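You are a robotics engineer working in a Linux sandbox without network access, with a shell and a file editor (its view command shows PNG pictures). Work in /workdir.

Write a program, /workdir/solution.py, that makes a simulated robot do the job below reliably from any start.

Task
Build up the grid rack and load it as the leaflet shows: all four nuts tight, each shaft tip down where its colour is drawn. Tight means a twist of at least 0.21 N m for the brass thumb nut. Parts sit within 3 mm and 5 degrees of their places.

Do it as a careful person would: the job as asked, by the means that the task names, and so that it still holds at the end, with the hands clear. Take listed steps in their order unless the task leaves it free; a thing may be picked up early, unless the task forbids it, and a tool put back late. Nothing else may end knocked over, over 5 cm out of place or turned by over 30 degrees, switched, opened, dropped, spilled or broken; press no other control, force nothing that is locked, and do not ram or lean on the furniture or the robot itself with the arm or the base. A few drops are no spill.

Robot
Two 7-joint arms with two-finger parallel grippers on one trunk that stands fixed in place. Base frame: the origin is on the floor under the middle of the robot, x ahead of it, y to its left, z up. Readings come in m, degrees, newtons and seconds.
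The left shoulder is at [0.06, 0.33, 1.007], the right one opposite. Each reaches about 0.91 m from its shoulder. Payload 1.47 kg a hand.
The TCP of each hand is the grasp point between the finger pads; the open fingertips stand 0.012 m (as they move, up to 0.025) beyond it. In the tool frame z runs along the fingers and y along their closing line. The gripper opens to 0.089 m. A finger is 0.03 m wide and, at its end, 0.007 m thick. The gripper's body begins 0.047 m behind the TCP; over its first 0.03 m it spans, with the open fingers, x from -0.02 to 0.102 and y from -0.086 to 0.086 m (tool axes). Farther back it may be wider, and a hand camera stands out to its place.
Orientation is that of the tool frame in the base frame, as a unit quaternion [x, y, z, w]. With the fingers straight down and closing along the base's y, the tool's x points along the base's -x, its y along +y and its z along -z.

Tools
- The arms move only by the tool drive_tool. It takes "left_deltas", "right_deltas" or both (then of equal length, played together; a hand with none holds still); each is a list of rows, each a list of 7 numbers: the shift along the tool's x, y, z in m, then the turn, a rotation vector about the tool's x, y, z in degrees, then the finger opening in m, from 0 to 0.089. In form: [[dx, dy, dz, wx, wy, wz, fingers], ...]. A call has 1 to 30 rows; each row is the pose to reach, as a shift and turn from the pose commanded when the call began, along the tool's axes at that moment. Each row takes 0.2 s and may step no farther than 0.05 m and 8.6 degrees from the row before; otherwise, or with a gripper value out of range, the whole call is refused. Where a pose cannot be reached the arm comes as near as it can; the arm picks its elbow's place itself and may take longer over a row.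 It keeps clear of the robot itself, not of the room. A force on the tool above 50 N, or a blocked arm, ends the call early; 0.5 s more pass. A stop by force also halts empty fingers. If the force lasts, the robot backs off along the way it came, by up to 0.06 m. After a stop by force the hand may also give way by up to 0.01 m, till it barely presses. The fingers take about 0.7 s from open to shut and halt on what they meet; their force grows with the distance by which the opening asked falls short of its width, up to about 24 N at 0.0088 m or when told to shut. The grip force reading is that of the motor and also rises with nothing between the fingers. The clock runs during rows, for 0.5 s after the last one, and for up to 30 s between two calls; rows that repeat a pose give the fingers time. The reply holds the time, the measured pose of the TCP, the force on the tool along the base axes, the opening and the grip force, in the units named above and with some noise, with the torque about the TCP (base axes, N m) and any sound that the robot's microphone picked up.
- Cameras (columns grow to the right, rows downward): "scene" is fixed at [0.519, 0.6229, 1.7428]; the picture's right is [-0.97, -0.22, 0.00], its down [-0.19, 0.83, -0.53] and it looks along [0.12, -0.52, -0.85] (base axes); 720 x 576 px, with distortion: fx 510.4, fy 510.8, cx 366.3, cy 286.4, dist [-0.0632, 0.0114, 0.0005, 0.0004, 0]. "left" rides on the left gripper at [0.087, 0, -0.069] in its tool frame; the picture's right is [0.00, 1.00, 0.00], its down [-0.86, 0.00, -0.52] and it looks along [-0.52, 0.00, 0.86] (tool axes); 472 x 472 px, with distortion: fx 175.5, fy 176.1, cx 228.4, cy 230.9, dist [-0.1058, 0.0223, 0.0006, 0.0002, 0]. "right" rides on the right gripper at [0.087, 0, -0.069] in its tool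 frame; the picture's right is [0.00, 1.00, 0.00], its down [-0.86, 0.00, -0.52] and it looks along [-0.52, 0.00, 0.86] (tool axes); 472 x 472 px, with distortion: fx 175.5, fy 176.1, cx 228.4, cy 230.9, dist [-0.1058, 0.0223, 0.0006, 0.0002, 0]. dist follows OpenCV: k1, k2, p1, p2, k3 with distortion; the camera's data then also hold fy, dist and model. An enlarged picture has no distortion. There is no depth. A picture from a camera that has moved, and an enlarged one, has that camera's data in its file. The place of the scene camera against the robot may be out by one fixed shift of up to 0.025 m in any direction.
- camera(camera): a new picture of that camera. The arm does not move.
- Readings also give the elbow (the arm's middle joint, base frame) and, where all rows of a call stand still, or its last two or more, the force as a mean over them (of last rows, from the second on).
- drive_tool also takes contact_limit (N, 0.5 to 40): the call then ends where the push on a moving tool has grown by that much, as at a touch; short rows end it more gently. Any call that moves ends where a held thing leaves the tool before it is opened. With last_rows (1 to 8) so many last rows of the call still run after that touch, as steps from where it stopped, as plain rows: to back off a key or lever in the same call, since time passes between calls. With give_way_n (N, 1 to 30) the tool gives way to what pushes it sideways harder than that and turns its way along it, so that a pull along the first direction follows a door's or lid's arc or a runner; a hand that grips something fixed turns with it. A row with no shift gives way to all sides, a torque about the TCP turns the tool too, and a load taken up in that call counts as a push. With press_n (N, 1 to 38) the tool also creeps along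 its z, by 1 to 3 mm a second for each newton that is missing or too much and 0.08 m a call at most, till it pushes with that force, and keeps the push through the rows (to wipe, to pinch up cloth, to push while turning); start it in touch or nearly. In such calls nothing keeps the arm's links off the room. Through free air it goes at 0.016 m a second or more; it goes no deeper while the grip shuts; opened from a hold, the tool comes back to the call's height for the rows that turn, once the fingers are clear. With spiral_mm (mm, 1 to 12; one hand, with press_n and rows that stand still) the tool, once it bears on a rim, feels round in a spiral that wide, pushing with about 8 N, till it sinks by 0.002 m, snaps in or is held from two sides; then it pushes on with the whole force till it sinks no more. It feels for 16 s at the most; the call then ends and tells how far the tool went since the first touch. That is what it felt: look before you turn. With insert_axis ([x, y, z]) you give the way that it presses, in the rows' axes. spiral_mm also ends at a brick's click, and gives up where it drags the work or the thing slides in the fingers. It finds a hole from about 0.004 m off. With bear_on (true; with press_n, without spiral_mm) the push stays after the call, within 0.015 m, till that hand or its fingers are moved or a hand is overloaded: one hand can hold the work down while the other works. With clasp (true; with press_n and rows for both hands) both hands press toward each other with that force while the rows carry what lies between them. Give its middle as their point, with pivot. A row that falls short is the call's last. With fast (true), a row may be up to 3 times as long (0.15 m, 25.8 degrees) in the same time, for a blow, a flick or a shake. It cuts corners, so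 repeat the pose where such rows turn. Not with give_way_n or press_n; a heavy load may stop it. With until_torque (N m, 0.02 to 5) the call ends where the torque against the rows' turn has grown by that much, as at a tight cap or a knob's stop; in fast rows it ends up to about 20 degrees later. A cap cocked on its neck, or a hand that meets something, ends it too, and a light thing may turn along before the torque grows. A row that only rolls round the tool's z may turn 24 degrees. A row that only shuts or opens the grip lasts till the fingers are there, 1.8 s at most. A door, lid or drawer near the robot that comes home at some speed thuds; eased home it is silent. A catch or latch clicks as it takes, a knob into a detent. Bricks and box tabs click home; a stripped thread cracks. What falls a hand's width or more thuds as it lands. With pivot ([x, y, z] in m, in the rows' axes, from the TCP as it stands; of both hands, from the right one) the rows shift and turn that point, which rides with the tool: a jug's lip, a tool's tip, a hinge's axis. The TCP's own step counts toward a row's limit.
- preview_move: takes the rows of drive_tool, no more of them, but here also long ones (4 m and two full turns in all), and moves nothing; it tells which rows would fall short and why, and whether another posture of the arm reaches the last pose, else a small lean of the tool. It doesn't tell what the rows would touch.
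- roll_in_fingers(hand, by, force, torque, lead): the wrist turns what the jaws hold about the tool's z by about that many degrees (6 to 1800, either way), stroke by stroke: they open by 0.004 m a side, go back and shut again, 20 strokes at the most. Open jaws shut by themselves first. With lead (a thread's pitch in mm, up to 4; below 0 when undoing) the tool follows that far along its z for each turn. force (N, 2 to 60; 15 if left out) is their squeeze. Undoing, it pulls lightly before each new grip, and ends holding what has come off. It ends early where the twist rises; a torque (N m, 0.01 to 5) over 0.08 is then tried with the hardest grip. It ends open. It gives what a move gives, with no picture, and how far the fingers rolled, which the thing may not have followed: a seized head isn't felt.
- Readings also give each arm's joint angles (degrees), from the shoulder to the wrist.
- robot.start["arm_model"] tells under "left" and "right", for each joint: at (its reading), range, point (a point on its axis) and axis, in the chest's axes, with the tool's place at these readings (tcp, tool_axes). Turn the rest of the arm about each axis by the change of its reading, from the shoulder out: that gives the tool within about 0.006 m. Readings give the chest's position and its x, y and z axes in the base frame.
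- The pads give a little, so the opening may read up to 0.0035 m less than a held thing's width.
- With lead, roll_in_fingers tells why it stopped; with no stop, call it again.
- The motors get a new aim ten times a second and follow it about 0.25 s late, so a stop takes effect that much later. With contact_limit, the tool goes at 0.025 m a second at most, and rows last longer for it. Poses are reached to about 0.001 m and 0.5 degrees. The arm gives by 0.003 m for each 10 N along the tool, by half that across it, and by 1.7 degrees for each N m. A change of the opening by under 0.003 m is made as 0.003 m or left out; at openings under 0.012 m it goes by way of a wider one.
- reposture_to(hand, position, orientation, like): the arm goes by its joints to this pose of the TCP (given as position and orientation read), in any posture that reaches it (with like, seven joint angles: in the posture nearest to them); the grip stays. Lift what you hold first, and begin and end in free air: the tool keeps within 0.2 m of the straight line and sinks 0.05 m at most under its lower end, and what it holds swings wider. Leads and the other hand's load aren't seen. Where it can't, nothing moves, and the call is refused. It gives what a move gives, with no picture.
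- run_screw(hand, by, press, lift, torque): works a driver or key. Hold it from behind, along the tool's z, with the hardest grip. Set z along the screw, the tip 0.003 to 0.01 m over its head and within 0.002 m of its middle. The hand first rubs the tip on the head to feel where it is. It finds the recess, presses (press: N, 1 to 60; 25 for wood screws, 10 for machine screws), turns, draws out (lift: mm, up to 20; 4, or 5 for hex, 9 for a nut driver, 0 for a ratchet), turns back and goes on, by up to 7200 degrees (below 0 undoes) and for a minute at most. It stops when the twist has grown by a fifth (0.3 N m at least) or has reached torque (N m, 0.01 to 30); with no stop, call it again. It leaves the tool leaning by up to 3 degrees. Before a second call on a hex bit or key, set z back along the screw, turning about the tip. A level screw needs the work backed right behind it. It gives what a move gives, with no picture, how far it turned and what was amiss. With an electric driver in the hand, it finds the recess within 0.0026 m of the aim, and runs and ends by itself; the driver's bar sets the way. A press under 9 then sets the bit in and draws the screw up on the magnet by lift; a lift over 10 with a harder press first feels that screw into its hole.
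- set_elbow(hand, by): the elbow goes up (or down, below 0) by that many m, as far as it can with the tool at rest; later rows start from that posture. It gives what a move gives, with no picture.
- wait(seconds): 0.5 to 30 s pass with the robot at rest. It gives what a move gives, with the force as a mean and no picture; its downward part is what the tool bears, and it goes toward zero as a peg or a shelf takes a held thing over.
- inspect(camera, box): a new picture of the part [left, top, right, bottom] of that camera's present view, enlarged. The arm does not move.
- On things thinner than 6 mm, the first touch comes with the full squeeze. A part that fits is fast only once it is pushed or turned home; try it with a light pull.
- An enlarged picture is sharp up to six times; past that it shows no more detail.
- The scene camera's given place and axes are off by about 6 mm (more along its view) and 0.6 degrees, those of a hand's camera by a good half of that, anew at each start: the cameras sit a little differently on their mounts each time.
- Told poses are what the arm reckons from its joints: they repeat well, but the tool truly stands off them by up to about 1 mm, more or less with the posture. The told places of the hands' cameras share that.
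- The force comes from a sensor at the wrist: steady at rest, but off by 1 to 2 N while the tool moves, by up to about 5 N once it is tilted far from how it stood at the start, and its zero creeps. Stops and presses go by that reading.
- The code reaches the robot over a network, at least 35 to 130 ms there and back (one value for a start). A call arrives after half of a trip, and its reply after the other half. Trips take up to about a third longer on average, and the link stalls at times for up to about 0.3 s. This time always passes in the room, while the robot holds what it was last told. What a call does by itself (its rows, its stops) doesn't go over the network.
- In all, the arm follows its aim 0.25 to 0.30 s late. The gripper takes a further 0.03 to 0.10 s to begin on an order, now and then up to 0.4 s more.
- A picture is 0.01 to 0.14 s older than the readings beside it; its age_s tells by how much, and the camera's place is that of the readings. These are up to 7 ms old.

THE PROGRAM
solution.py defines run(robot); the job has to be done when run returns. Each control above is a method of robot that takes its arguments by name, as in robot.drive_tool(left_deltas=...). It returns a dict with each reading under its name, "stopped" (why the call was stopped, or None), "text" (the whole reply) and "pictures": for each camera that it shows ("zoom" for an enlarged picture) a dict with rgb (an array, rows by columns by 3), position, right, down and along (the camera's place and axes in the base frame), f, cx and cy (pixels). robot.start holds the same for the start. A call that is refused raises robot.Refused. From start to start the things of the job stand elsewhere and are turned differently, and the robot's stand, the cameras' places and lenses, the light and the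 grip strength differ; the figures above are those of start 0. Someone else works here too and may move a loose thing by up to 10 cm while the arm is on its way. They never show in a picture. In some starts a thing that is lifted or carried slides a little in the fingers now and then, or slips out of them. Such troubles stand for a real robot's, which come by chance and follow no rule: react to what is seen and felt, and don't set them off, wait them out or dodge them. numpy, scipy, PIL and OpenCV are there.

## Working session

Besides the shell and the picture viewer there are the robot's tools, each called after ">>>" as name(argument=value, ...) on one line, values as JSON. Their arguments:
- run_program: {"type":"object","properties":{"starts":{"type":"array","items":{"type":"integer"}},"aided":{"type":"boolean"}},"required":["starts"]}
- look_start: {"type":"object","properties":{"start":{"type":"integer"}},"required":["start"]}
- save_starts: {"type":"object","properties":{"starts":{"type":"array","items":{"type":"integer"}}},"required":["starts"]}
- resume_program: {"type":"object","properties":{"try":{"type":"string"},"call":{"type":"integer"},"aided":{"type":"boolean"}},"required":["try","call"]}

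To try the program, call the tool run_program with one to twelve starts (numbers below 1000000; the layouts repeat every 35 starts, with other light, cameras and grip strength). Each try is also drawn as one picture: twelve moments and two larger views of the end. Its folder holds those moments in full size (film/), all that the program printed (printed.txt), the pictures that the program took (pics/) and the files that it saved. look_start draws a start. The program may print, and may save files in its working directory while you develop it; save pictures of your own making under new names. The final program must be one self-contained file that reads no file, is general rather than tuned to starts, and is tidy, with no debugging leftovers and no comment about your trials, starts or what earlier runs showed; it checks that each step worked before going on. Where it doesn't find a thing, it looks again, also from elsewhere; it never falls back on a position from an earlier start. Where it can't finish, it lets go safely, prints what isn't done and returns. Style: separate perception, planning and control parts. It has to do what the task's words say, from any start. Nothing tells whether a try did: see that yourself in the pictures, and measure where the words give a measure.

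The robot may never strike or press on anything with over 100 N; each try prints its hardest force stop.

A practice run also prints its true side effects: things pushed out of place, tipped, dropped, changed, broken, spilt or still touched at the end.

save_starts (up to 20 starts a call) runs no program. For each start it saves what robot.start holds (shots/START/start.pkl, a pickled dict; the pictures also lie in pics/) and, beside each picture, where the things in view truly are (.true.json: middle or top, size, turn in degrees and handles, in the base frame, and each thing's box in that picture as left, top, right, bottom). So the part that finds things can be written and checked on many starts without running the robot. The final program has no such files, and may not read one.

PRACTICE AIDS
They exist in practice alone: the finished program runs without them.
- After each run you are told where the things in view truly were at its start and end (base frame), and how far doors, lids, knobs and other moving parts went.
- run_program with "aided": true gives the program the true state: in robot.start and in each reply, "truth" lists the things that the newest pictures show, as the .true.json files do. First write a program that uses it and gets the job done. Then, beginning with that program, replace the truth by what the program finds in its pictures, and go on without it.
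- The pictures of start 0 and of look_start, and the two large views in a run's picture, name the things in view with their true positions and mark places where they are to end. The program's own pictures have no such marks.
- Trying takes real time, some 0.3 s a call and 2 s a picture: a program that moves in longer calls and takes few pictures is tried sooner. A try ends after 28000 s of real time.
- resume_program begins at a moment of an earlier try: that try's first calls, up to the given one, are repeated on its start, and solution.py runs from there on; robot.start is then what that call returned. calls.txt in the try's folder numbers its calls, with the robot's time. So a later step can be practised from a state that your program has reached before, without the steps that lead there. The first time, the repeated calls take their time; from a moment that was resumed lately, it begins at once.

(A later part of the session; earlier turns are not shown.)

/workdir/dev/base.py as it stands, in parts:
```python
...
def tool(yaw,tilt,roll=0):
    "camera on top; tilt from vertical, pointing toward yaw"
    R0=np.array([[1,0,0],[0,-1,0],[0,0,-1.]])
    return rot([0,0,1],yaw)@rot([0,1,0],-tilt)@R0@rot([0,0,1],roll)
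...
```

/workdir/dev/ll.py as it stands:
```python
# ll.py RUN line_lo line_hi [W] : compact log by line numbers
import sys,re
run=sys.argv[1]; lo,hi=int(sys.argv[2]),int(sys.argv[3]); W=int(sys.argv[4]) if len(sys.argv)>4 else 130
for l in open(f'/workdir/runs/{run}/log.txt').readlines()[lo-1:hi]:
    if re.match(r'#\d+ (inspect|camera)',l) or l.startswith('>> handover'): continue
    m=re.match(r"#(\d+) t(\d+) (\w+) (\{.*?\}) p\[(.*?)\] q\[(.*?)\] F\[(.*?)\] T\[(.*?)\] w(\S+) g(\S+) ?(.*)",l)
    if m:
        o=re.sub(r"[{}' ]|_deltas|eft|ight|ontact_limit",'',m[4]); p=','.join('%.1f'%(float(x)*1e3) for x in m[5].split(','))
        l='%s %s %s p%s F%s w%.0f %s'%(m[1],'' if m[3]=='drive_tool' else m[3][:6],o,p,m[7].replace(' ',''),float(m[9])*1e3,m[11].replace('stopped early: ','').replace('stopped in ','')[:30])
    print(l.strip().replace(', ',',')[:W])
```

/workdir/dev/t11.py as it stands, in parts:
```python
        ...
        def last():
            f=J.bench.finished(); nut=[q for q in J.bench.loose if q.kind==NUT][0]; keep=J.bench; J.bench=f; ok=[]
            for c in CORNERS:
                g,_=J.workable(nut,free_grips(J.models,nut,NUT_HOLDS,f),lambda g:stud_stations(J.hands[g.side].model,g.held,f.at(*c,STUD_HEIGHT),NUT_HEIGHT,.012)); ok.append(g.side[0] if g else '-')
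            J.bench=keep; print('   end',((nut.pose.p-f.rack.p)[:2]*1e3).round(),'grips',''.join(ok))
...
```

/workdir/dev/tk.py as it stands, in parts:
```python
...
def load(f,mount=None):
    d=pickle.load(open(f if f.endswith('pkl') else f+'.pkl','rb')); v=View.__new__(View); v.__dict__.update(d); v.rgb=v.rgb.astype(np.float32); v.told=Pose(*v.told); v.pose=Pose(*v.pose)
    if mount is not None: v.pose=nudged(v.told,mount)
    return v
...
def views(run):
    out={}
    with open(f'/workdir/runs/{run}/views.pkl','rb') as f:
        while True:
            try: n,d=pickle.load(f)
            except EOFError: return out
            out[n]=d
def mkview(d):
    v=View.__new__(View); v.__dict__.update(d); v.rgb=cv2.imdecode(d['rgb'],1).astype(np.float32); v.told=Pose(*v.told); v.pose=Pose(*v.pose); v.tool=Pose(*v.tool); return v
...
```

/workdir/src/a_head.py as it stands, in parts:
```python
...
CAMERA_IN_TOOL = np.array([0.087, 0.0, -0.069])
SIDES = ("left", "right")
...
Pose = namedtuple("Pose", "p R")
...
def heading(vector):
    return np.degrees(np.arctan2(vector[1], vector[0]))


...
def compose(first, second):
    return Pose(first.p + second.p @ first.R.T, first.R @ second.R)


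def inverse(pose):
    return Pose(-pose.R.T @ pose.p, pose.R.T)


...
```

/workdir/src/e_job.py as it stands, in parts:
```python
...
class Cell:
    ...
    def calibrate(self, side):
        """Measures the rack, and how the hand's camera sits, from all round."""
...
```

```bash
cd /workdir; python3 dev/ll.py 040_start383 1330 1400 125; grep -n "STUD_HEIGHT" src/*.py | cut -c1-150
```

```text
>> find_top [blue shaft [728.0,-167.4,1003.7]] -> [727.9,-170.2,1006.1] 0.1s
1056  l:5,c:5.0 p728.2,-169.7,1016.5 F0.5,-0.2,-0.4 w56
>> find_top [blue shaft [727.9,-170.2,1006.1]] -> [728.3,-170.5,1005.7] 0.1s
1058  l:6,c:5.0 p728.7,-169.7,991.1 F0.5,-0.1,-0.3 w56
>> find_top [blue shaft [728.3,-170.5,1005.7]] -> [728.1,-170.4,1006.4] 0.1s
1060  l:1,c:5.0 p727.7,-169.3,992.6 F0.4,-0.4,-0.3 w56
1061  l:1 p728.2,-169.6,992.1 F1.4,1.3,-0.3 w43
1062  r:1 p723.8,-179.5,929.1 F0.1,2.2,0.6 w60
1063  r:7 p692.7,-295.6,924.7 F-0.1,2.2,0.8 w60
1064  r:5 p700.7,-270.0,949.5 F0.0,1.8,0.8 w60
== present [Hand function]
1065  l:30 p728.5,29.5,1068.2 F0.0,-1.5,-9.5 w43
1066  l:4 p730.1,31.0,1066.4 F0.7,-0.5,-9.6 w43
>> find_swung  -> blue [732.1,30.4,990.7] ax[-0.007,-0.008,1.0] 0.1s
>> find_end_on  -> blue [730.2,31.8,987.6] ax[-0.007,-0.008,1.0] 0.1s
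== insert_shaft [P([731.5,30.5,1069.8] z[0.694,-0.311,-0.649]) P([731.5,30.5,926.8] z[0.694,-0.311,-0.649])]
1069  l:4 p731.0,30.9,1070.3 F0.5,-0.3,-9.6 w43
1070  l:4 p731.1,30.1,1069.9 F0.6,-0.2,-9.6 w43
1071  l:4 p731.8,31.1,1069.5 F0.6,-0.3,-9.6 w43
1072  l:30,c:4.0 p731.5,30.2,1010.1 F0.6,-0.4,-9.7 w43
1073  l:3,c:4.0 p731.9,30.6,1004.3 F0.7,-0.3,-9.4 w43
1074  l:4 p731.9,30.7,1004.6 F0.6,-0.3,-9.5 w43
1075  l:12,c:5.0 p731.8,30.3,947.9 F0.9,-0.1,-7.7 w43
1076  l:4 p731.6,30.3,947.9 F1.1,-0.1,-5.4 w43
1077  l:4 p731.5,30.0,947.9 F0.9,-0.6,-2.7 w43
1078  l:4 p730.7,30.5,948.0 F0.2,-0.7,0.9 w43
1079  l:16 p732.0,30.9,1065.3 F0.6,-0.3,-9.7 w43
!! insert_shaft the blue shaft did not go in
1080  r:10 p700.7,-269.5,1009.2 F-0.1,2.1,1.0 w60
== install [blue shaft [-0.0413 0 0.158] method]
1081  r:5 p700.5,-269.6,949.5 F-0.2,2.0,0.9 w60
== present [Hand function]
1082  l:6 p731.7,30.1,1069.7 F0.6,-0.3,-9.5 w43
>> find_swung  -> blue [733.7,27.4,990.6] ax[0.0,0.008,1.0] 0.1s
>> find_end_on  -> blue [730.7,29.7,990.3] ax[0.0,0.008,1.0] 0.1s
== insert_shaft [P([732.1,30.2,1070.5] z[0.693,-0.31,-0.65]) P([732.1,30.2,927.5] z[0.693,-0.31,-0.65])]
1085  l:4 p732.0,30.2,1070.6 F0.5,-0.3,-9.6 w43
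1086  l:30,c:4.0 p732.4,31.4,1013.1 F0.7,-0.3,-9.4 w43
1087  l:4,c:4.0 p732.5,31.3,1004.6 F0.5,-0.5,-9.7 w43
1088  l:4 p732.4,31.2,1004.6 F0.7,-0.4,-9.5 w43
1089  l:12,c:5.0 p732.3,29.9,948.7 F0.2,-0.4,-6.8 w43
1090  l:4 p732.0,30.1,948.6 F0.6,-0.6,-5.2 w43
1091  l:4 p731.8,30.2,948.6 F0.2,-0.5,-2.3 w43
1092  l:4 p731.4,30.0,948.5 F0.0,-0.2,0.9 w43
1093  l:16 p733.2,30.2,1067.0 F0.6,-0.3,-9.5 w43
!! insert_shaft the blue shaft did not go in
1094  r:10 p700.0,-269.3,1009.9 F-0.6,2.0,0.8 w60
== unload [Hand]
== install [blue shaft [-0.0413 0 0.158] method]
1095  r:5 p700.5,-270.0,949.9 F-0.5,1.9,1.1 w60
== present [Hand function]
1096  l:6 p731.6,30.1,1070.4 F0.5,-0.3,-9.5 w43
>> find_swung  -> blue [732.0,28.9,990.5] ax[-0.021,0.009,1.0] 0.1s
>> find_end_on  -> blue [732.7,29.5,990.8] ax[-0.021,0.009,1.0] 0.1s
== insert_shaft [P([731.3,30.7,1070.7] z[0.68,-0.304,-0.667]) P([731.3,30.7,927.7] z[0.68,-0.304,-0.667])]
1099  l:4 p731.9,31.0,1071.6 F0.5,-0.2,-9.5 w43
1100  l:4 p731.0,30.4,1070.3 F0.5,-0.3,-9.5 w43
1101  l:30,c:4.0 p731.0,30.8,1011.1 F0.5,-0.3,-9.4 w43
1102  l:3,c:4.0 p731.4,30.8,1005.1 F0.4,-0.2,-9.4 w43
1103  l:4 p731.5,30.9,1005.6 F0.5,-0.4,-9.2 w43
1104  l:12,c:5.0 p731.1,30.3,947.4 F0.5,-0.2,-9.1 w43
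1105  l:4 p731.1,30.1,947.7 F0.5,-0.3,-9.5 w43
src/a_head.py:42:STUD_HEIGHT = 0.126
src/c_plan.py:289:        solids += [slab(upright(self.at(*corner, 0), 0), [STUD_RADIUS], 0, STUD_HEIGHT) for corner in CORNERS]
src/c_plan.py:795:    studs = [slab(upright(bench.at(*corner, 0), 0), [STUD_RADIUS + STUD_BERTH], 0, STUD_HEIGHT + STUD_BERTH) for corner in CORNERS]
src/c_plan.py:857:    return Pose(at(rack, 0, 0, STUD_HEIGHT + 0.008 + pitch * 0.0013), rack.R @ rotation([0, 1, 0], -pitch))
src/e_job.py:190:        guess = self.bench.at(*corner, STUD_HEIGHT)
src/e_job.py:490:            return stud_stations(model, held, self.bench.at(*place[:2], STUD_HEIGHT), SPACER_LENGTH, STUD_HEIGHT + 0.004)
src/e_job.py:498:        seat = shifted(over, -UP * (STUD_HEIGHT + 0.005))
src/e_job.py:540:            return np.array([at(hand.load.pose, *corner)[2] for corner in CORNERS]) - self.bench.at(0, 0, STUD_HEIGHT)[2]
src/e_job.py:563:            return stud_stations(model, held, self.bench.at(*place[:2], STUD_HEIGHT), NUT_HEIGHT, 0.012)
```

```bash
cd /workdir; cat > dev/t50.py <<'E'
import re,glob,os,numpy as np
for run in sorted(glob.glob('/workdir/runs/040_*')):
    L=open(run+'/log.txt').read().split('\n'); o=run[-3:]
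    for i,l in enumerate(L):
        if l.startswith('== insert_shaft'):
            m=re.findall(r'P\(\[(.*?)\]',l); seat=np.array(eval(m[1])); j=i+1; s=''
            while not L[j].startswith(('==','!!','>>')):
                m=re.match(r"#(\d+) t\d+ drive_tool (\{.*?\}) p\[(.*?)\].*F\[(.*?)\]",L[j])
                if m:
                    p=np.array(eval(m[3]))*1e3-seat; F=np.array(eval(m[4]))
                    if 'contact_limit' not in m[2]: F0=F
                    elif F[2]-F0[2]>1.7 and p[2]>2.5: s+=' %.0f(%.0f,%.0f|%.0f,%.0f)'%(p[2],p[0],p[1],*(F-F0)[:2])
                    if 'contact_limit' in m[2]: last=p
                j+=1
            if s: o+='\n     '+s[:200]+' => (%.0f,%.0f,%.0f)'%tuple(last)
    print(o)
E
python3 dev/t50.py
```

```text
351
      8(-0,-0|0,-0) 8(1,-1|-1,0) => (-2,0,-1)
355
      8(-0,1|2,-0) => (1,-1,0)
359
362
      7(-0,0|0,0) 7(2,-1|0,0) 16(-2,1|0,0) 7(2,1|0,-0) 16(-1,3|-0,0) 16(-2,-1|0,-0) 16(-0,-2|0,-0) 7(4,-2|0,0) 16(-4,2|0,-1) 7(4,0|0,-1) 16(-2,3|0,-1) => (-2,3,16)
365
      7(-0,-0|0,0) => (2,-1,-1)
368
      9(-0,0|1,-0) => (2,-1,0)
372
      9(-0,0|-0,0) 9(2,-2|1,0) => (-2,1,0)
      8(-0,0|-0,0) 8(2,-1|0,0) => (-2,1,-0)
376
379
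381
383
      9(0,0|0,-0) 9(2,-1|1,-1) => (-2,1,0)
      7(-0,0|0,-0) 8(2,-1|-1,-0) => (-2,1,-1)
      7(0,0|-1,-0) 7(1,0|0,-0) => (-2,1,-1)
      8(-1,-0|0,-0) 8(1,-1|-0,-1) => (-2,1,-1)
      21(0,-0|0,0) => (0,-0,21)
      21(0,-0|-0,0) => (0,-0,21)
      8(-0,0|1,-0) 8(2,-1|1,-0) => (-2,0,-1)
      9(-1,0|0,0) 9(2,0|1,-0) => (-2,1,0)
384
      22(1,-0|0,0) => (1,-0,22)
      22(-0,-0|-0,0) => (-0,-0,22)
      8(-0,0|0,-0) 9(2,-1|1,0) => (-1,0,0)
      10(-1,0|-1,0) 10(1,-0|-0,-0) 11(-2,1|0,0) 10(2,2|1,-0) => (-1,2,2)
```

```bash
cd /workdir; grep -n ">> calibrate" runs/040_start379/log.txt | cut -c1-200;  python3 dev/ll.py 040_start379 188 216 110; python3 - <<'E'
import re,glob
for run in sorted(glob.glob('/workdir/runs/040_*')):
    L=open(run+'/log.txt').read(); print(run[-3:],L.count('== thread_plate'),re.findall(r'>> calibrate.*?P\((\[.*?\])',L)[-1],re.findall(r'>> plate_pitch  -> (\d)',L)[-1:], [re.findall(r'>> fit_plate  -> P\((.*?)\) ',x)[:2] for x in L.split('== thread_plate')[1:]][-1:])
E
```

```text
19:>> calibrate  -> [[1.6,-2.4,3.1,-5.2,1.3,-5.2] P([770.9,-21.5,780.3] z[0.0,0.0,1.0]) 0.8845] 0.7s
45:>> calibrate  -> [[0.5,1.2,6.2,1.4,8.3,-5.5] P([768.8,-19.6,779.8] z[0.0,0.0,1.0]) 0.8989] 0.5s
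126  l:1 p693.9,99.9,931.6 F-1.0,-0.7,0.3 w76
127  l:9 p694.3,99.2,1079.1 F-1.4,-0.9,0.6 w76
128 repost hand:l p761.4,316.4,1080.0 F-0.3,-0.3,0.3 w76
129  l:11 p764.5,316.6,811.7 F-0.6,-0.3,0.1 w76
>> refit [grid [779.3,310.5,763.1] ax[0.009,0.0,1.0]] -> grid [779.6,310.2,763.4] ax[0.005,0.001,1.0] 0.1s
131  l:4 p766.7,316.2,811.9 F-0.2,-0.6,0.1 w76
132  l:4 p766.1,316.3,812.8 F-0.5,-0.3,0.1 w76
133  l:9,c:4.0 p776.9,311.7,774.3 F-0.2,-0.7,0.1 w76
134  l:1 p777.1,311.6,774.6 F-2.0,-0.3,2.2 w49
135  l:7 p777.0,311.9,803.6 F0.0,-0.3,-8.9 w49
>> fit_plate  -> P([779.3,310.8,793.9] z[0.015,0.003,1.0]) 0.1s
>> plate_pitch  -> 3 0.0s
137  l:29 p744.4,31.8,949.5 F-0.3,-0.5,-8.6 w49
>> fit_plate  -> P([747.7,30.7,940.0] z[-0.051,-0.001,0.999]) 0.1s
>> plate_pitch  -> 3 0.0s
139  l:8 p764.2,-17.0,931.2 F-0.4,-0.2,-8.6 w49
>> fit_plate  -> P([767.3,-18.3,921.8] z[-0.05,-0.0,0.999]) 0.1s
>> plate_pitch  -> 3 0.0s
== thread_plate [Hand P([764.7,-17.2,927.2] z[0.336,-0.115,-0.935])]
141  l:4 p764.7,-17.2,928.5 F-0.2,0.2,-8.6 w49
142  l:4 p765.1,-16.8,929.3 F0.0,-0.5,-8.8 w49
>> fit_plate  -> P([769.0,-18.4,920.0] z[-0.054,0.004,0.999]) 0.1s
144  l:3 p764.7,-17.3,927.8 F-0.2,-0.7,-8.8 w49
145  l:3 p764.9,-17.3,926.6 F-0.2,-0.4,-8.9 w49
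351 1 [768.6,-19.1,780.3] ['3'] [['[768.1,-18.1,920.3] z[-0.054,0.004,0.999]', '[768.3,-18.4,896.6] z[-0.04,-0.0,0.999]']]
355 2 [720.1,30.4,778.7] ['0'] [['[720.6,32.0,915.1] z[-0.001,0.001,1.0]', '[720.8,30.9,899.6] z[-0.007,0.006,1.0]']]
359 1 [768.6,78.4,779.2] ['1'] [['[767.5,78.3,916.1] z[-0.018,-0.001,1.0]', '[768.5,77.8,897.7] z[-0.017,-0.0,1.0]']]
362 1 [718.9,79.7,779.0] ['0'] [['[718.2,80.4,914.3] z[0.001,-0.001,1.0]', '[718.0,80.2,899.5] z[0.0,-0.002,1.0]']]
365 1 [719.5,130.0,779.9] ['0'] [['[718.6,130.1,916.0] z[0.001,-0.004,1.0]', '[718.1,129.1,899.5] z[-0.003,-0.005,1.0]']]
368 1 [719.7,30.0,779.6] ['0'] [['[720.0,30.3,914.9] z[0.002,-0.002,1.0]', '[719.3,30.6,899.2] z[0.001,0.001,1.0]']]
372 1 [719.8,29.6,779.6] ['0'] [['[719.4,28.8,916.2] z[-0.005,0.002,1.0]', '[719.9,29.4,897.5] z[-0.008,0.021,1.0]']]
376 1 [770.6,79.9,780.2] ['2'] [['[770.9,78.5,918.5] z[-0.035,-0.001,0.999]', '[770.7,79.3,898.4] z[-0.034,0.005,0.999]']]
379 6 [768.8,-19.6,779.8] ['2'] [['[767.5,-19.6,918.1] z[-0.038,0.0,0.999]', '[768.6,-19.4,890.2] z[0.017,0.001,1.0]']]
381 0 [719.3,79.3,778.5] [] []
383 1 [770.6,30.3,779.6] ['3'] [['[771.2,30.3,919.6] z[-0.057,-0.005,0.998]', '[770.5,30.7,895.8] z[-0.056,-0.004,0.998]']]
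384 1 [770.1,78.3,780.2] ['1'] [['[769.1,78.6,916.3] z[-0.015,0.002,1.0]', '[769.3,78.9,898.5] z[-0.016,0.001,1.0]']]
```

```bash
cd /workdir; cat > /tmp/a.py <<'E'
exec(open('/workdir/dev/tk.py').read())
for run,ks in (('040_start379',(136,138,140,143,147,151,153)),):
    V=views(run)
    for k in ks:
        v=mkview(V[k]); print(k,v.tool.p*1e3,v.tool.R[:,2],V[k]['rack'][0]*1e3,compose(inverse(v.tool),v.told).p*1e3, np.degrees(Rotation.from_matrix(compose(inverse(v.tool),v.told).R).as_rotvec()))
E
python3 /tmp/a.py; grep -n "^def plate_pitch" -A16 src/c_plan.py; sed -n 790,800p src/c_plan.py; grep -E "^#(139|141|142) " runs/040_start379/log.txt | cut -c1-250
```

```text
136 [775.7934 312.9513 803.533 ] [ 0.2693 -0.1204 -0.9555] [768.7662 -19.5584 779.8399] [ 87.7   0.2 -69. ] [-24.4779 -24.4647  87.6366]
138 [743.4904  32.9904 949.2645] [ 0.3319 -0.1149 -0.9363] [768.7662 -19.5584 779.8399] [ 87.7   0.2 -69. ] [-24.4774 -24.485   87.6088]
140 [763.1537 -15.9648 931.266 ] [ 0.3352 -0.1129 -0.9353] [768.7662 -19.5584 779.8399] [ 87.7   0.2 -69. ] [-24.4096 -24.3688  87.6003]
143 [764.5646 -15.7564 929.4337] [ 0.3385 -0.1193 -0.9334] [768.7662 -19.5584 779.8399] [ 87.7   0.2 -69. ] [-24.3868 -24.371   87.6202]
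147 [763.4164 -15.1439 925.5779] [ 0.3344 -0.1153 -0.9353] [768.7662 -19.5584 779.8399] [ 87.7   0.2 -69. ] [-24.4062 -24.5108  87.5459]
151 [763.6646 -15.8564 928.3337] [ 0.3385 -0.1193 -0.9334] [768.7662 -19.5584 779.8399] [ 87.7   0.2 -69. ] [-24.4189 -24.3703  87.6126]
153 [764.5504 -16.2502 929.301 ] [ 0.3375 -0.1166 -0.9341] [768.7662 -19.5584 779.8399] [ 87.7   0.2 -69. ] [-24.4326 -24.4438  87.5264]
891:def plate_pitch(model, held, rack):
892-    """How far the held grid plate has to be pitched for the arm to get it over the studs."""
893-    return next((pitch for pitch in range(4) if model.spare_reach(compose(plate_over_studs(rack, pitch), inverse(held))) > 0.008), 4)
894-
895-
896-def head_hold(model, seat):
897-    """A shaft's frame in the tool's, for the steepest hold on its head with which the arm gets it over a seat."""
898-    options = [inverse(among(HEAD_HOLDS.poses, k)) for k in range(len(HEAD_HOLDS.merits))]
899-    return next((held for held in options
900-                 if model.spare_reach(standing(held, seat + UP * 0.16, model.bearing(seat))) > 0.02), options[-1])
901-
902-
903-def side_post(model, bench):
904-    """The tool pose from which an arm's camera sees the side of a part that hangs over the rack."""
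905-    aside = np.sign(model.shoulder[1])
906-    return tool_at(bench.at(-0.07, aside * 0.3, 0.17), heading(bench.rack.R[:, 0]) - aside * 70, 80)
907-
def drags(models, part, bench, least):
    """Ways to shift a part toward more room that leave the hand at least this much, best first.

    A shift that leads away from the goal counts only along with those that brush past things."""
    bench = bench.without(part)
    studs = [slab(upright(bench.at(*corner, 0), 0), [STUD_RADIUS + STUD_BERTH], 0, STUD_HEIGHT + STUD_BERTH) for corner in CORNERS]
    bench.fixtures = {**bench.fixtures, "berth": studs}
    options = [(model, *touch) for model in models for touch in touches(model, part, bench)]
    found = []
    for way, gains in drag_gains(models, part, bench):
        if sum(drag.merit > gains[LEAST_DRAG_STEPS:].max() + 0.02 for drag in found) > 30:
#139 t294 drive_tool {'left_deltas': 8} p[0.7642, -0.017, 0.9312] q[26, 58, 3, 42, -6, 60, -61] F[-0.4, -0.2, -8.6] T[0.08, 0.0, 0.01] w0.0492 g27.4 
#141 t295 drive_tool {'left_deltas': 4} p[0.7647, -0.0172, 0.9285] q[26, 58, 3, 41, -6, 60, -61] F[-0.2, 0.2, -8.6] T[0.02, 0.04, 0.0] w0.0492 g27.3 
#142 t297 drive_tool {'left_deltas': 4} p[0.7651, -0.0168, 0.9293] q[26, 58, 3, 42, -6, 59, -62] F[0.0, -0.5, -8.8] T[0.11, 0.05, 0.03] w0.0492 g27.3 
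```

```bash
cd /workdir; cat > /tmp/a.py <<'E'
exec(open('/workdir/dev/tk.py').read())
np.set_printoptions(precision=2)
for run in sorted(os.path.basename(r) for r in glob.glob('/workdir/runs/040_*')):
    V=views(run); last={}; D={s:[] for s in SIDES}; PL={}
    for l in open(f'/workdir/runs/{run}/log.txt'):
        m=re.match(r"#(\d+) t\d+ drive_tool \{'(\w+)_deltas.*?\} p\[(.*?)\].*F\[(.*?)\]",l)
        if m: last={m[2]:(np.array(eval(m[3])),eval(m[4])[2])}; continue
        m=re.match(r"#(\d+) (?:inspect|camera) \{'camera': '(\w+)'",l)
        if m and m[2] in last and int(m[1]) in V:
            d=V[int(m[1])]; t=Pose(*d['tool']); p,f=last[m[2]]
            D[m[2]].append([*((t.p-p)@t.R*1e3),f, 'camera {' in l]); PL[m[2]]=(d['told'][0]-t.p)@t.R*1e3
        if l.startswith('#'): last={}
    o=run[-3:]
    for s in SIDES:
        a=np.array(D[s]); 
        o+=f'\n  {s[0]} place{PL[s]} n{len(a)} all {np.median(a[:,:3],0)} sd{a[:,:3].std(0)}'
        for name,sel in (('loaded',(a[:,3]<-5)&(a[:,4]==0)),('full',a[:,4]==1)):
            if sel.any(): o+=f' {name} {np.median(a[sel,:3],0)}'
    print(o)
E
python3 /tmp/a.py; cat start0/pics/000_left.json
```

```text
351
  l place[ 87.4    0.04 -69.1 ] n84 all [-1.2   0.33 -0.52] sd[0.26 0.32 0.25] full [-0.76  0.74 -0.35]
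  r place[ 86.3  -0.4 -69.3] n50 all [0.53 0.91 0.14] sd[0.27 0.22 0.34] loaded [ 0.39  1.   -0.36]
355
  l place[ 87.52   0.5  -68.95] n99 all [-1.32 -0.84 -0.65] sd[0.22 0.49 0.28] full [-1.37  0.16 -0.16]
  r place[ 86.6   -0.94 -69.2 ] n40 all [-0.03  1.54 -0.24] sd[0.27 0.28 0.43] loaded [ 0.08  1.03 -0.75]
359
  l place[ 87.3   -0.67 -69.  ] n94 all [-0.89  1.45 -0.3 ] sd[0.38 0.23 0.28] full [0.04 1.27 0.02]
  r place[ 84.4   0.3 -67.5] n27 all [1.76 0.01 0.27] sd[0.4  0.43 0.24] loaded [1.12 0.41 0.26]
362
  l place[ 87.8   0.2 -69. ] n104 all [-1.87  0.28 -0.73] sd[0.3  0.44 0.3 ] full [-0.98  0.84  0.02]
  r place[ 85.7  -0.5 -69.3] n27 all [1.35 1.25 0.  ] sd[0.41 0.26 0.37] loaded [ 0.94  1.42 -0.42]
365
  l place[ 86.9  -0.6 -69.1] n81 all [-0.33  1.15 -0.08] sd[0.29 0.22 0.28] full [0.21 1.06 0.09]
  r place[ 86.    0.2 -69.5] n30 all [ 1.21 -0.12  0.47] sd[0.34 0.44 0.27] loaded [0.74 0.23 0.62]
368
  l place[ 87.1   0.7 -69.3] n134 all [-1.04 -1.11 -0.26] sd[0.24 0.4  0.29] full [-1.19 -0.19  0.27]
  r place[ 86.5  -0.6 -69.3] n33 all [-0.03  1.27 -0.24] sd[0.29 0.36 0.39] loaded [ 0.12  0.68 -0.75]
372
  l place[ 86.6  -0.5 -69. ] n71 all [0.25 1.11 0.09] sd[0.29 0.26 0.26] full [0.81 0.42 0.08]
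  r place[ 86.2    0.54 -69.4 ] n56 all [ 0.83 -0.93  0.41] sd[0.32 0.4  0.36] loaded [ 0.47 -0.12  0.7 ]
376
  l place[ 85.8  -0.3 -69.4] n84 all [1.26 0.38 0.81] sd[0.21 0.44 0.24] full [ 1.28 -0.38  0.5 ]
  r place[ 86.86   0.7  -69.17] n33 all [-0.24 -1.34 -0.04] sd[0.29 0.29 0.41] loaded [-0.3  -1.14  0.53]
379
  l place[ 87.7   0.2 -69. ] n95 all [-1.72  0.33 -0.7 ] sd[0.39 0.4  0.28] full [-1.    0.82 -0.37]
  r place[ 85.8  -0.7 -69.2] n42 all [1.11 1.47 0.1 ] sd[0.29 0.28 0.42] loaded [ 0.84  1.53 -0.59]
381
  l place[ 87.5   0.  -69.1] n140 all [-1.34  0.47 -0.33] sd[0.33 0.43 0.27]
  r place[ 86.06  -0.4  -69.37] n28 all [1.07 0.81 0.3 ] sd[0.3  0.38 0.25]
383
  l place[ 85.9   0.2 -69.2] n84 all [ 0.98 -0.88  0.46] sd[0.27 0.27 0.26] full [ 0.43 -1.05  0.41]
  r place[ 87.46   0.16 -69.38] n34 all [-1.32 -0.75 -0.07] sd[0.35 0.33 0.27] loaded [-0.74 -0.91  0.  ]
384
  l place[ 87.3   -0.54 -69.1 ] n102 all [-0.97  1.4  -0.23] sd[0.37 0.25 0.31] full [ 0.07  1.13 -0.01]
  r place[ 85.9   0.2 -69.2] n31 all [ 1.4  -0.09  0.25] sd[0.45 0.51 0.31] loaded [0.72 0.71 0.23]
{"position": [0.3291, 0.2026, 1.1477], "right": [-0.0005, 1.0, -0.0004], "down": [0.8566, 0.0006, 0.516], "along": [0.516, -0.0001, -0.8566], "f": 175.5, "cx": 228.4, "cy": 230.9, "fy": 176.1, "dist": [-0.1058, 0.0223, 0.0006, 0.0002, 0], "model": "radial", "age_s": 0.03}
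```

```bash
cd /workdir; export OMP_NUM_THREADS=1; cat > dev/t51.py <<'E'
exec(open('/workdir/dev/tk.py').read())
from multiprocessing import Pool
def one(run):
    V=views(run); o=''; L=open(f'/workdir/runs/{run}/log.txt').read(); c=pickle.load(open(f'/tmp/cal_{run}.pkl','rb'))['c']*1e3; R=[]
    last={}; RD={}
    for l in L.split('\n'):
        m=re.match(r"#(\d+) t\d+ \w+ \{'(?:hand': ')?(left|right).*?\} p\[(.*?)\]",l)
        if m: last[m[2]]=np.array(eval(m[3])); continue
        m=re.match(r"#(\d+) (?:inspect|camera) \{'camera': '(\w+)'",l)
        if m and m[2] in last: RD[int(m[1])]=last[m[2]]
    for side in SIDES:
        ks=[int(m[1]) for m in re.finditer(r"#(\d+) inspect \{'camera': '%s'"%side,L)][:8]
        kk=ks[:6]+[ks[7]]*2
        for mode in (0,1):
            vs=[mkview(V[k]) for k in kk]; d=np.array([v.told.p-RD[k]-v.tool.R@CAMERA_IN_TOOL for v,k in zip(vs,kk)])*1e3
            if mode:
                for v,k in zip(vs,kk): v.told=Pose(RD[k]+v.tool.R@CAMERA_IN_TOOL,v.told.R)
            mount,rack,q=calibrate(vs,Pose(*V[ks[5]]['rack']))
            o+=' | %s %s y%5.2f q%.2f'%(side[0],(rack.p*1e3-c).round(1),heading(rack.R[:,0]),q); R.append([*(rack.p*1e3-c),heading(rack.R[:,0]),q])
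            if mode: o+=' d%s~%s'%(d.mean(0).round(1),d.std(0).round(1))
    return run[-3:]+o,R
np.set_printoptions(sign=' ',floatmode='maxprec_equal')
with Pool(2) as p:
    out=p.map(one,sorted(os.path.basename(r) for r in glob.glob('/workdir/runs/040_*')))
for o,_ in out: print(o)
print(np.sqrt((np.array([r for _,r in out])**2).mean(0)))
E
python3 dev/t51.py
```

```text
351 | l [-1.4  0.9 -0.6] y 0.05 q0.86 | l [-0.6  0.9 -0.5] y 0.06 q0.87 d[-1.0  0.1 -0.2]~[ 0.2  0.3  0.3] | r [ 0.2 -0.3 -1.0] y 0.05 q0.89 | r [-0.2  0.3 -0.6] y 0.09 q0.91 d[ 0.1 -0.6  0.1]~[ 0.2  0.3  0.2]
355 | l [ 0.0  0.3 -2.4] y 0.07 q0.90 | l [ 0.4 -0.3 -1.7] y 0.07 q0.88 d[-0.7  0.7 -0.1]~[ 0.1  0.2  0.2] | r [-0.6 -2.0 -2.2] y-0.11 q0.92 | r [-0.7 -1.1 -1.8] y-0.03 q0.90 d[-0.3 -0.9  0.0]~[ 0.2  0.3  0.1]
359 | l [-1.4 -1.6 -1.9] y-0.13 q0.89 | l [-0.7 -0.7 -1.3] y-0.08 q0.90 d[-0.9 -0.6 -0.1]~[ 0.2  0.3  0.1] | r [ 0.0  0.7 -1.1] y-0.06 q0.86 | r [-0.8  0.6 -1.4] y-0.09 q0.86 d[ 0.7  0.2 -2.0]~[ 0.4  0.4  0.1]
362 | l [-1.1 -0.3 -2.1] y 0.02 q0.92 | l [-0.2 -0.3 -1.7] y 0.01 q0.90 d[-1.4 -0.1 -0.1]~[ 0.2  0.4  0.1] | r [ 0.3 -1.0 -0.9] y-0.02 q0.91 | r [-0.5 -0.2 -0.8] y 0.00 q0.91 d[ 0.4 -0.8 -0.0]~[ 0.2  0.3  0.2]
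365 | l [-0.6  0.0 -1.2] y 0.01 q0.93 | l [-0.2  0.4 -2.2] y 0.02 q0.91 d[-0.7 -0.6  0.0]~[ 0.2  0.5  0.2] | r [-0.1  0.6 -1.0] y-0.04 q0.91 | r [-0.7  0.3 -0.6] y 0.01 q0.91 d[ 0.3  0.2  0.0]~[ 0.3  0.3  0.4]
368 | l [-0.3 -0.0 -1.5] y 0.01 q0.89 | l [ 0.3 -0.7 -0.5] y-0.05 q0.89 d[-1.0  0.8 -0.2]~[ 0.2  0.4  0.2] | r [ 0.0 -1.6 -1.0] y 0.03 q0.94 | r [ 0.1 -0.8 -0.8] y 0.02 q0.92 d[-0.4 -1.0 -0.0]~[ 0.1  0.3  0.2]
372 | l [-0.2 -0.4 -1.5] y-0.04 q0.89 | l [-0.1  0.3 -1.4] y 0.02 q0.90 d[-0.2 -0.7 -0.2]~[ 0.2  0.2  0.1] | r [-0.8  1.3 -1.3] y-0.07 q0.86 | r [-1.2  0.5 -1.2] y-0.10 q0.86 d[ 0.1  0.5 -0.1]~[ 0.2  0.2  0.2]
376 | l [ 0.6 -0.2 -0.9] y 0.01 q0.95 | l [-0.3  0.1 -0.1] y-0.05 q0.95 d[ 0.5 -0.2 -0.1]~[ 0.2  0.4  0.1] | r [-0.5  2.5 -0.2] y 0.14 q0.93 | r [-0.2  1.5 -0.1] y 0.11 q0.93 d[-0.6  0.6 -0.0]~[ 0.2  0.3  0.2]
379 | l [-1.3  0.4 -1.3] y-0.06 q0.90 | l [-0.1  0.3 -0.8] y-0.10 q0.87 d[-1.3  0.1 -0.3]~[ 0.1  0.3  0.1] | r [ 0.9 -1.5 -0.6] y-0.09 q0.92 | r [ 0.0 -1.1 -1.0] y-0.12 q0.88 d[ 0.4 -0.6  0.1]~[ 0.2  0.3  0.1]
381 | l [-0.6 -0.8 -2.5] y-0.05 q0.84 | l [ 0.1 -0.7 -1.0] y-0.05 q0.86 d[-0.9 -0.1 -0.2]~[ 0.2  0.3  0.2] | r [ 0.8 -0.4 -1.2] y 0.07 q0.84 | r [ 0.4 -0.1 -1.0] y 0.07 q0.85 d[ 0.3 -0.3 -0.1]~[ 0.0  0.2  0.2]
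383 | l [ 0.6  0.3 -1.5] y-0.01 q0.88 | l [-0.4  0.1 -1.0] y 0.00 q0.87 d[ 0.6  0.4 -0.2]~[ 0.2  0.3  0.1] | r [-1.3 -1.1 -0.8] y-0.07 q0.88 | r [-0.3 -1.2 -0.4] y-0.07 q0.87 d[-1.2  0.2 -0.0]~[ 0.2  0.3  0.1]
384 | l [ 0.2 -1.7 -0.8] y-0.10 q0.86 | l [ 0.6 -0.8 -0.9] y-0.05 q0.84 d[-0.9 -0.8 -0.1]~[ 0.2  0.3  0.2] | r [ 1.3 -0.1 -0.7] y-0.02 q0.88 | r [ 0.3 -0.0 -0.9] y 0.03 q0.87 d[ 0.7  0.1  0.1]~[ 0.2  0.3  0.2]
[[ 0.8242  0.8058  1.6329  0.0602  0.8925]
 [ 0.3943  0.5284  1.2321  0.0556  0.8859]
 [ 0.7113  1.2970  1.0935  0.0726  0.8942]
 [ 0.5462  0.8097  0.9926  0.0741  0.8875]]
```

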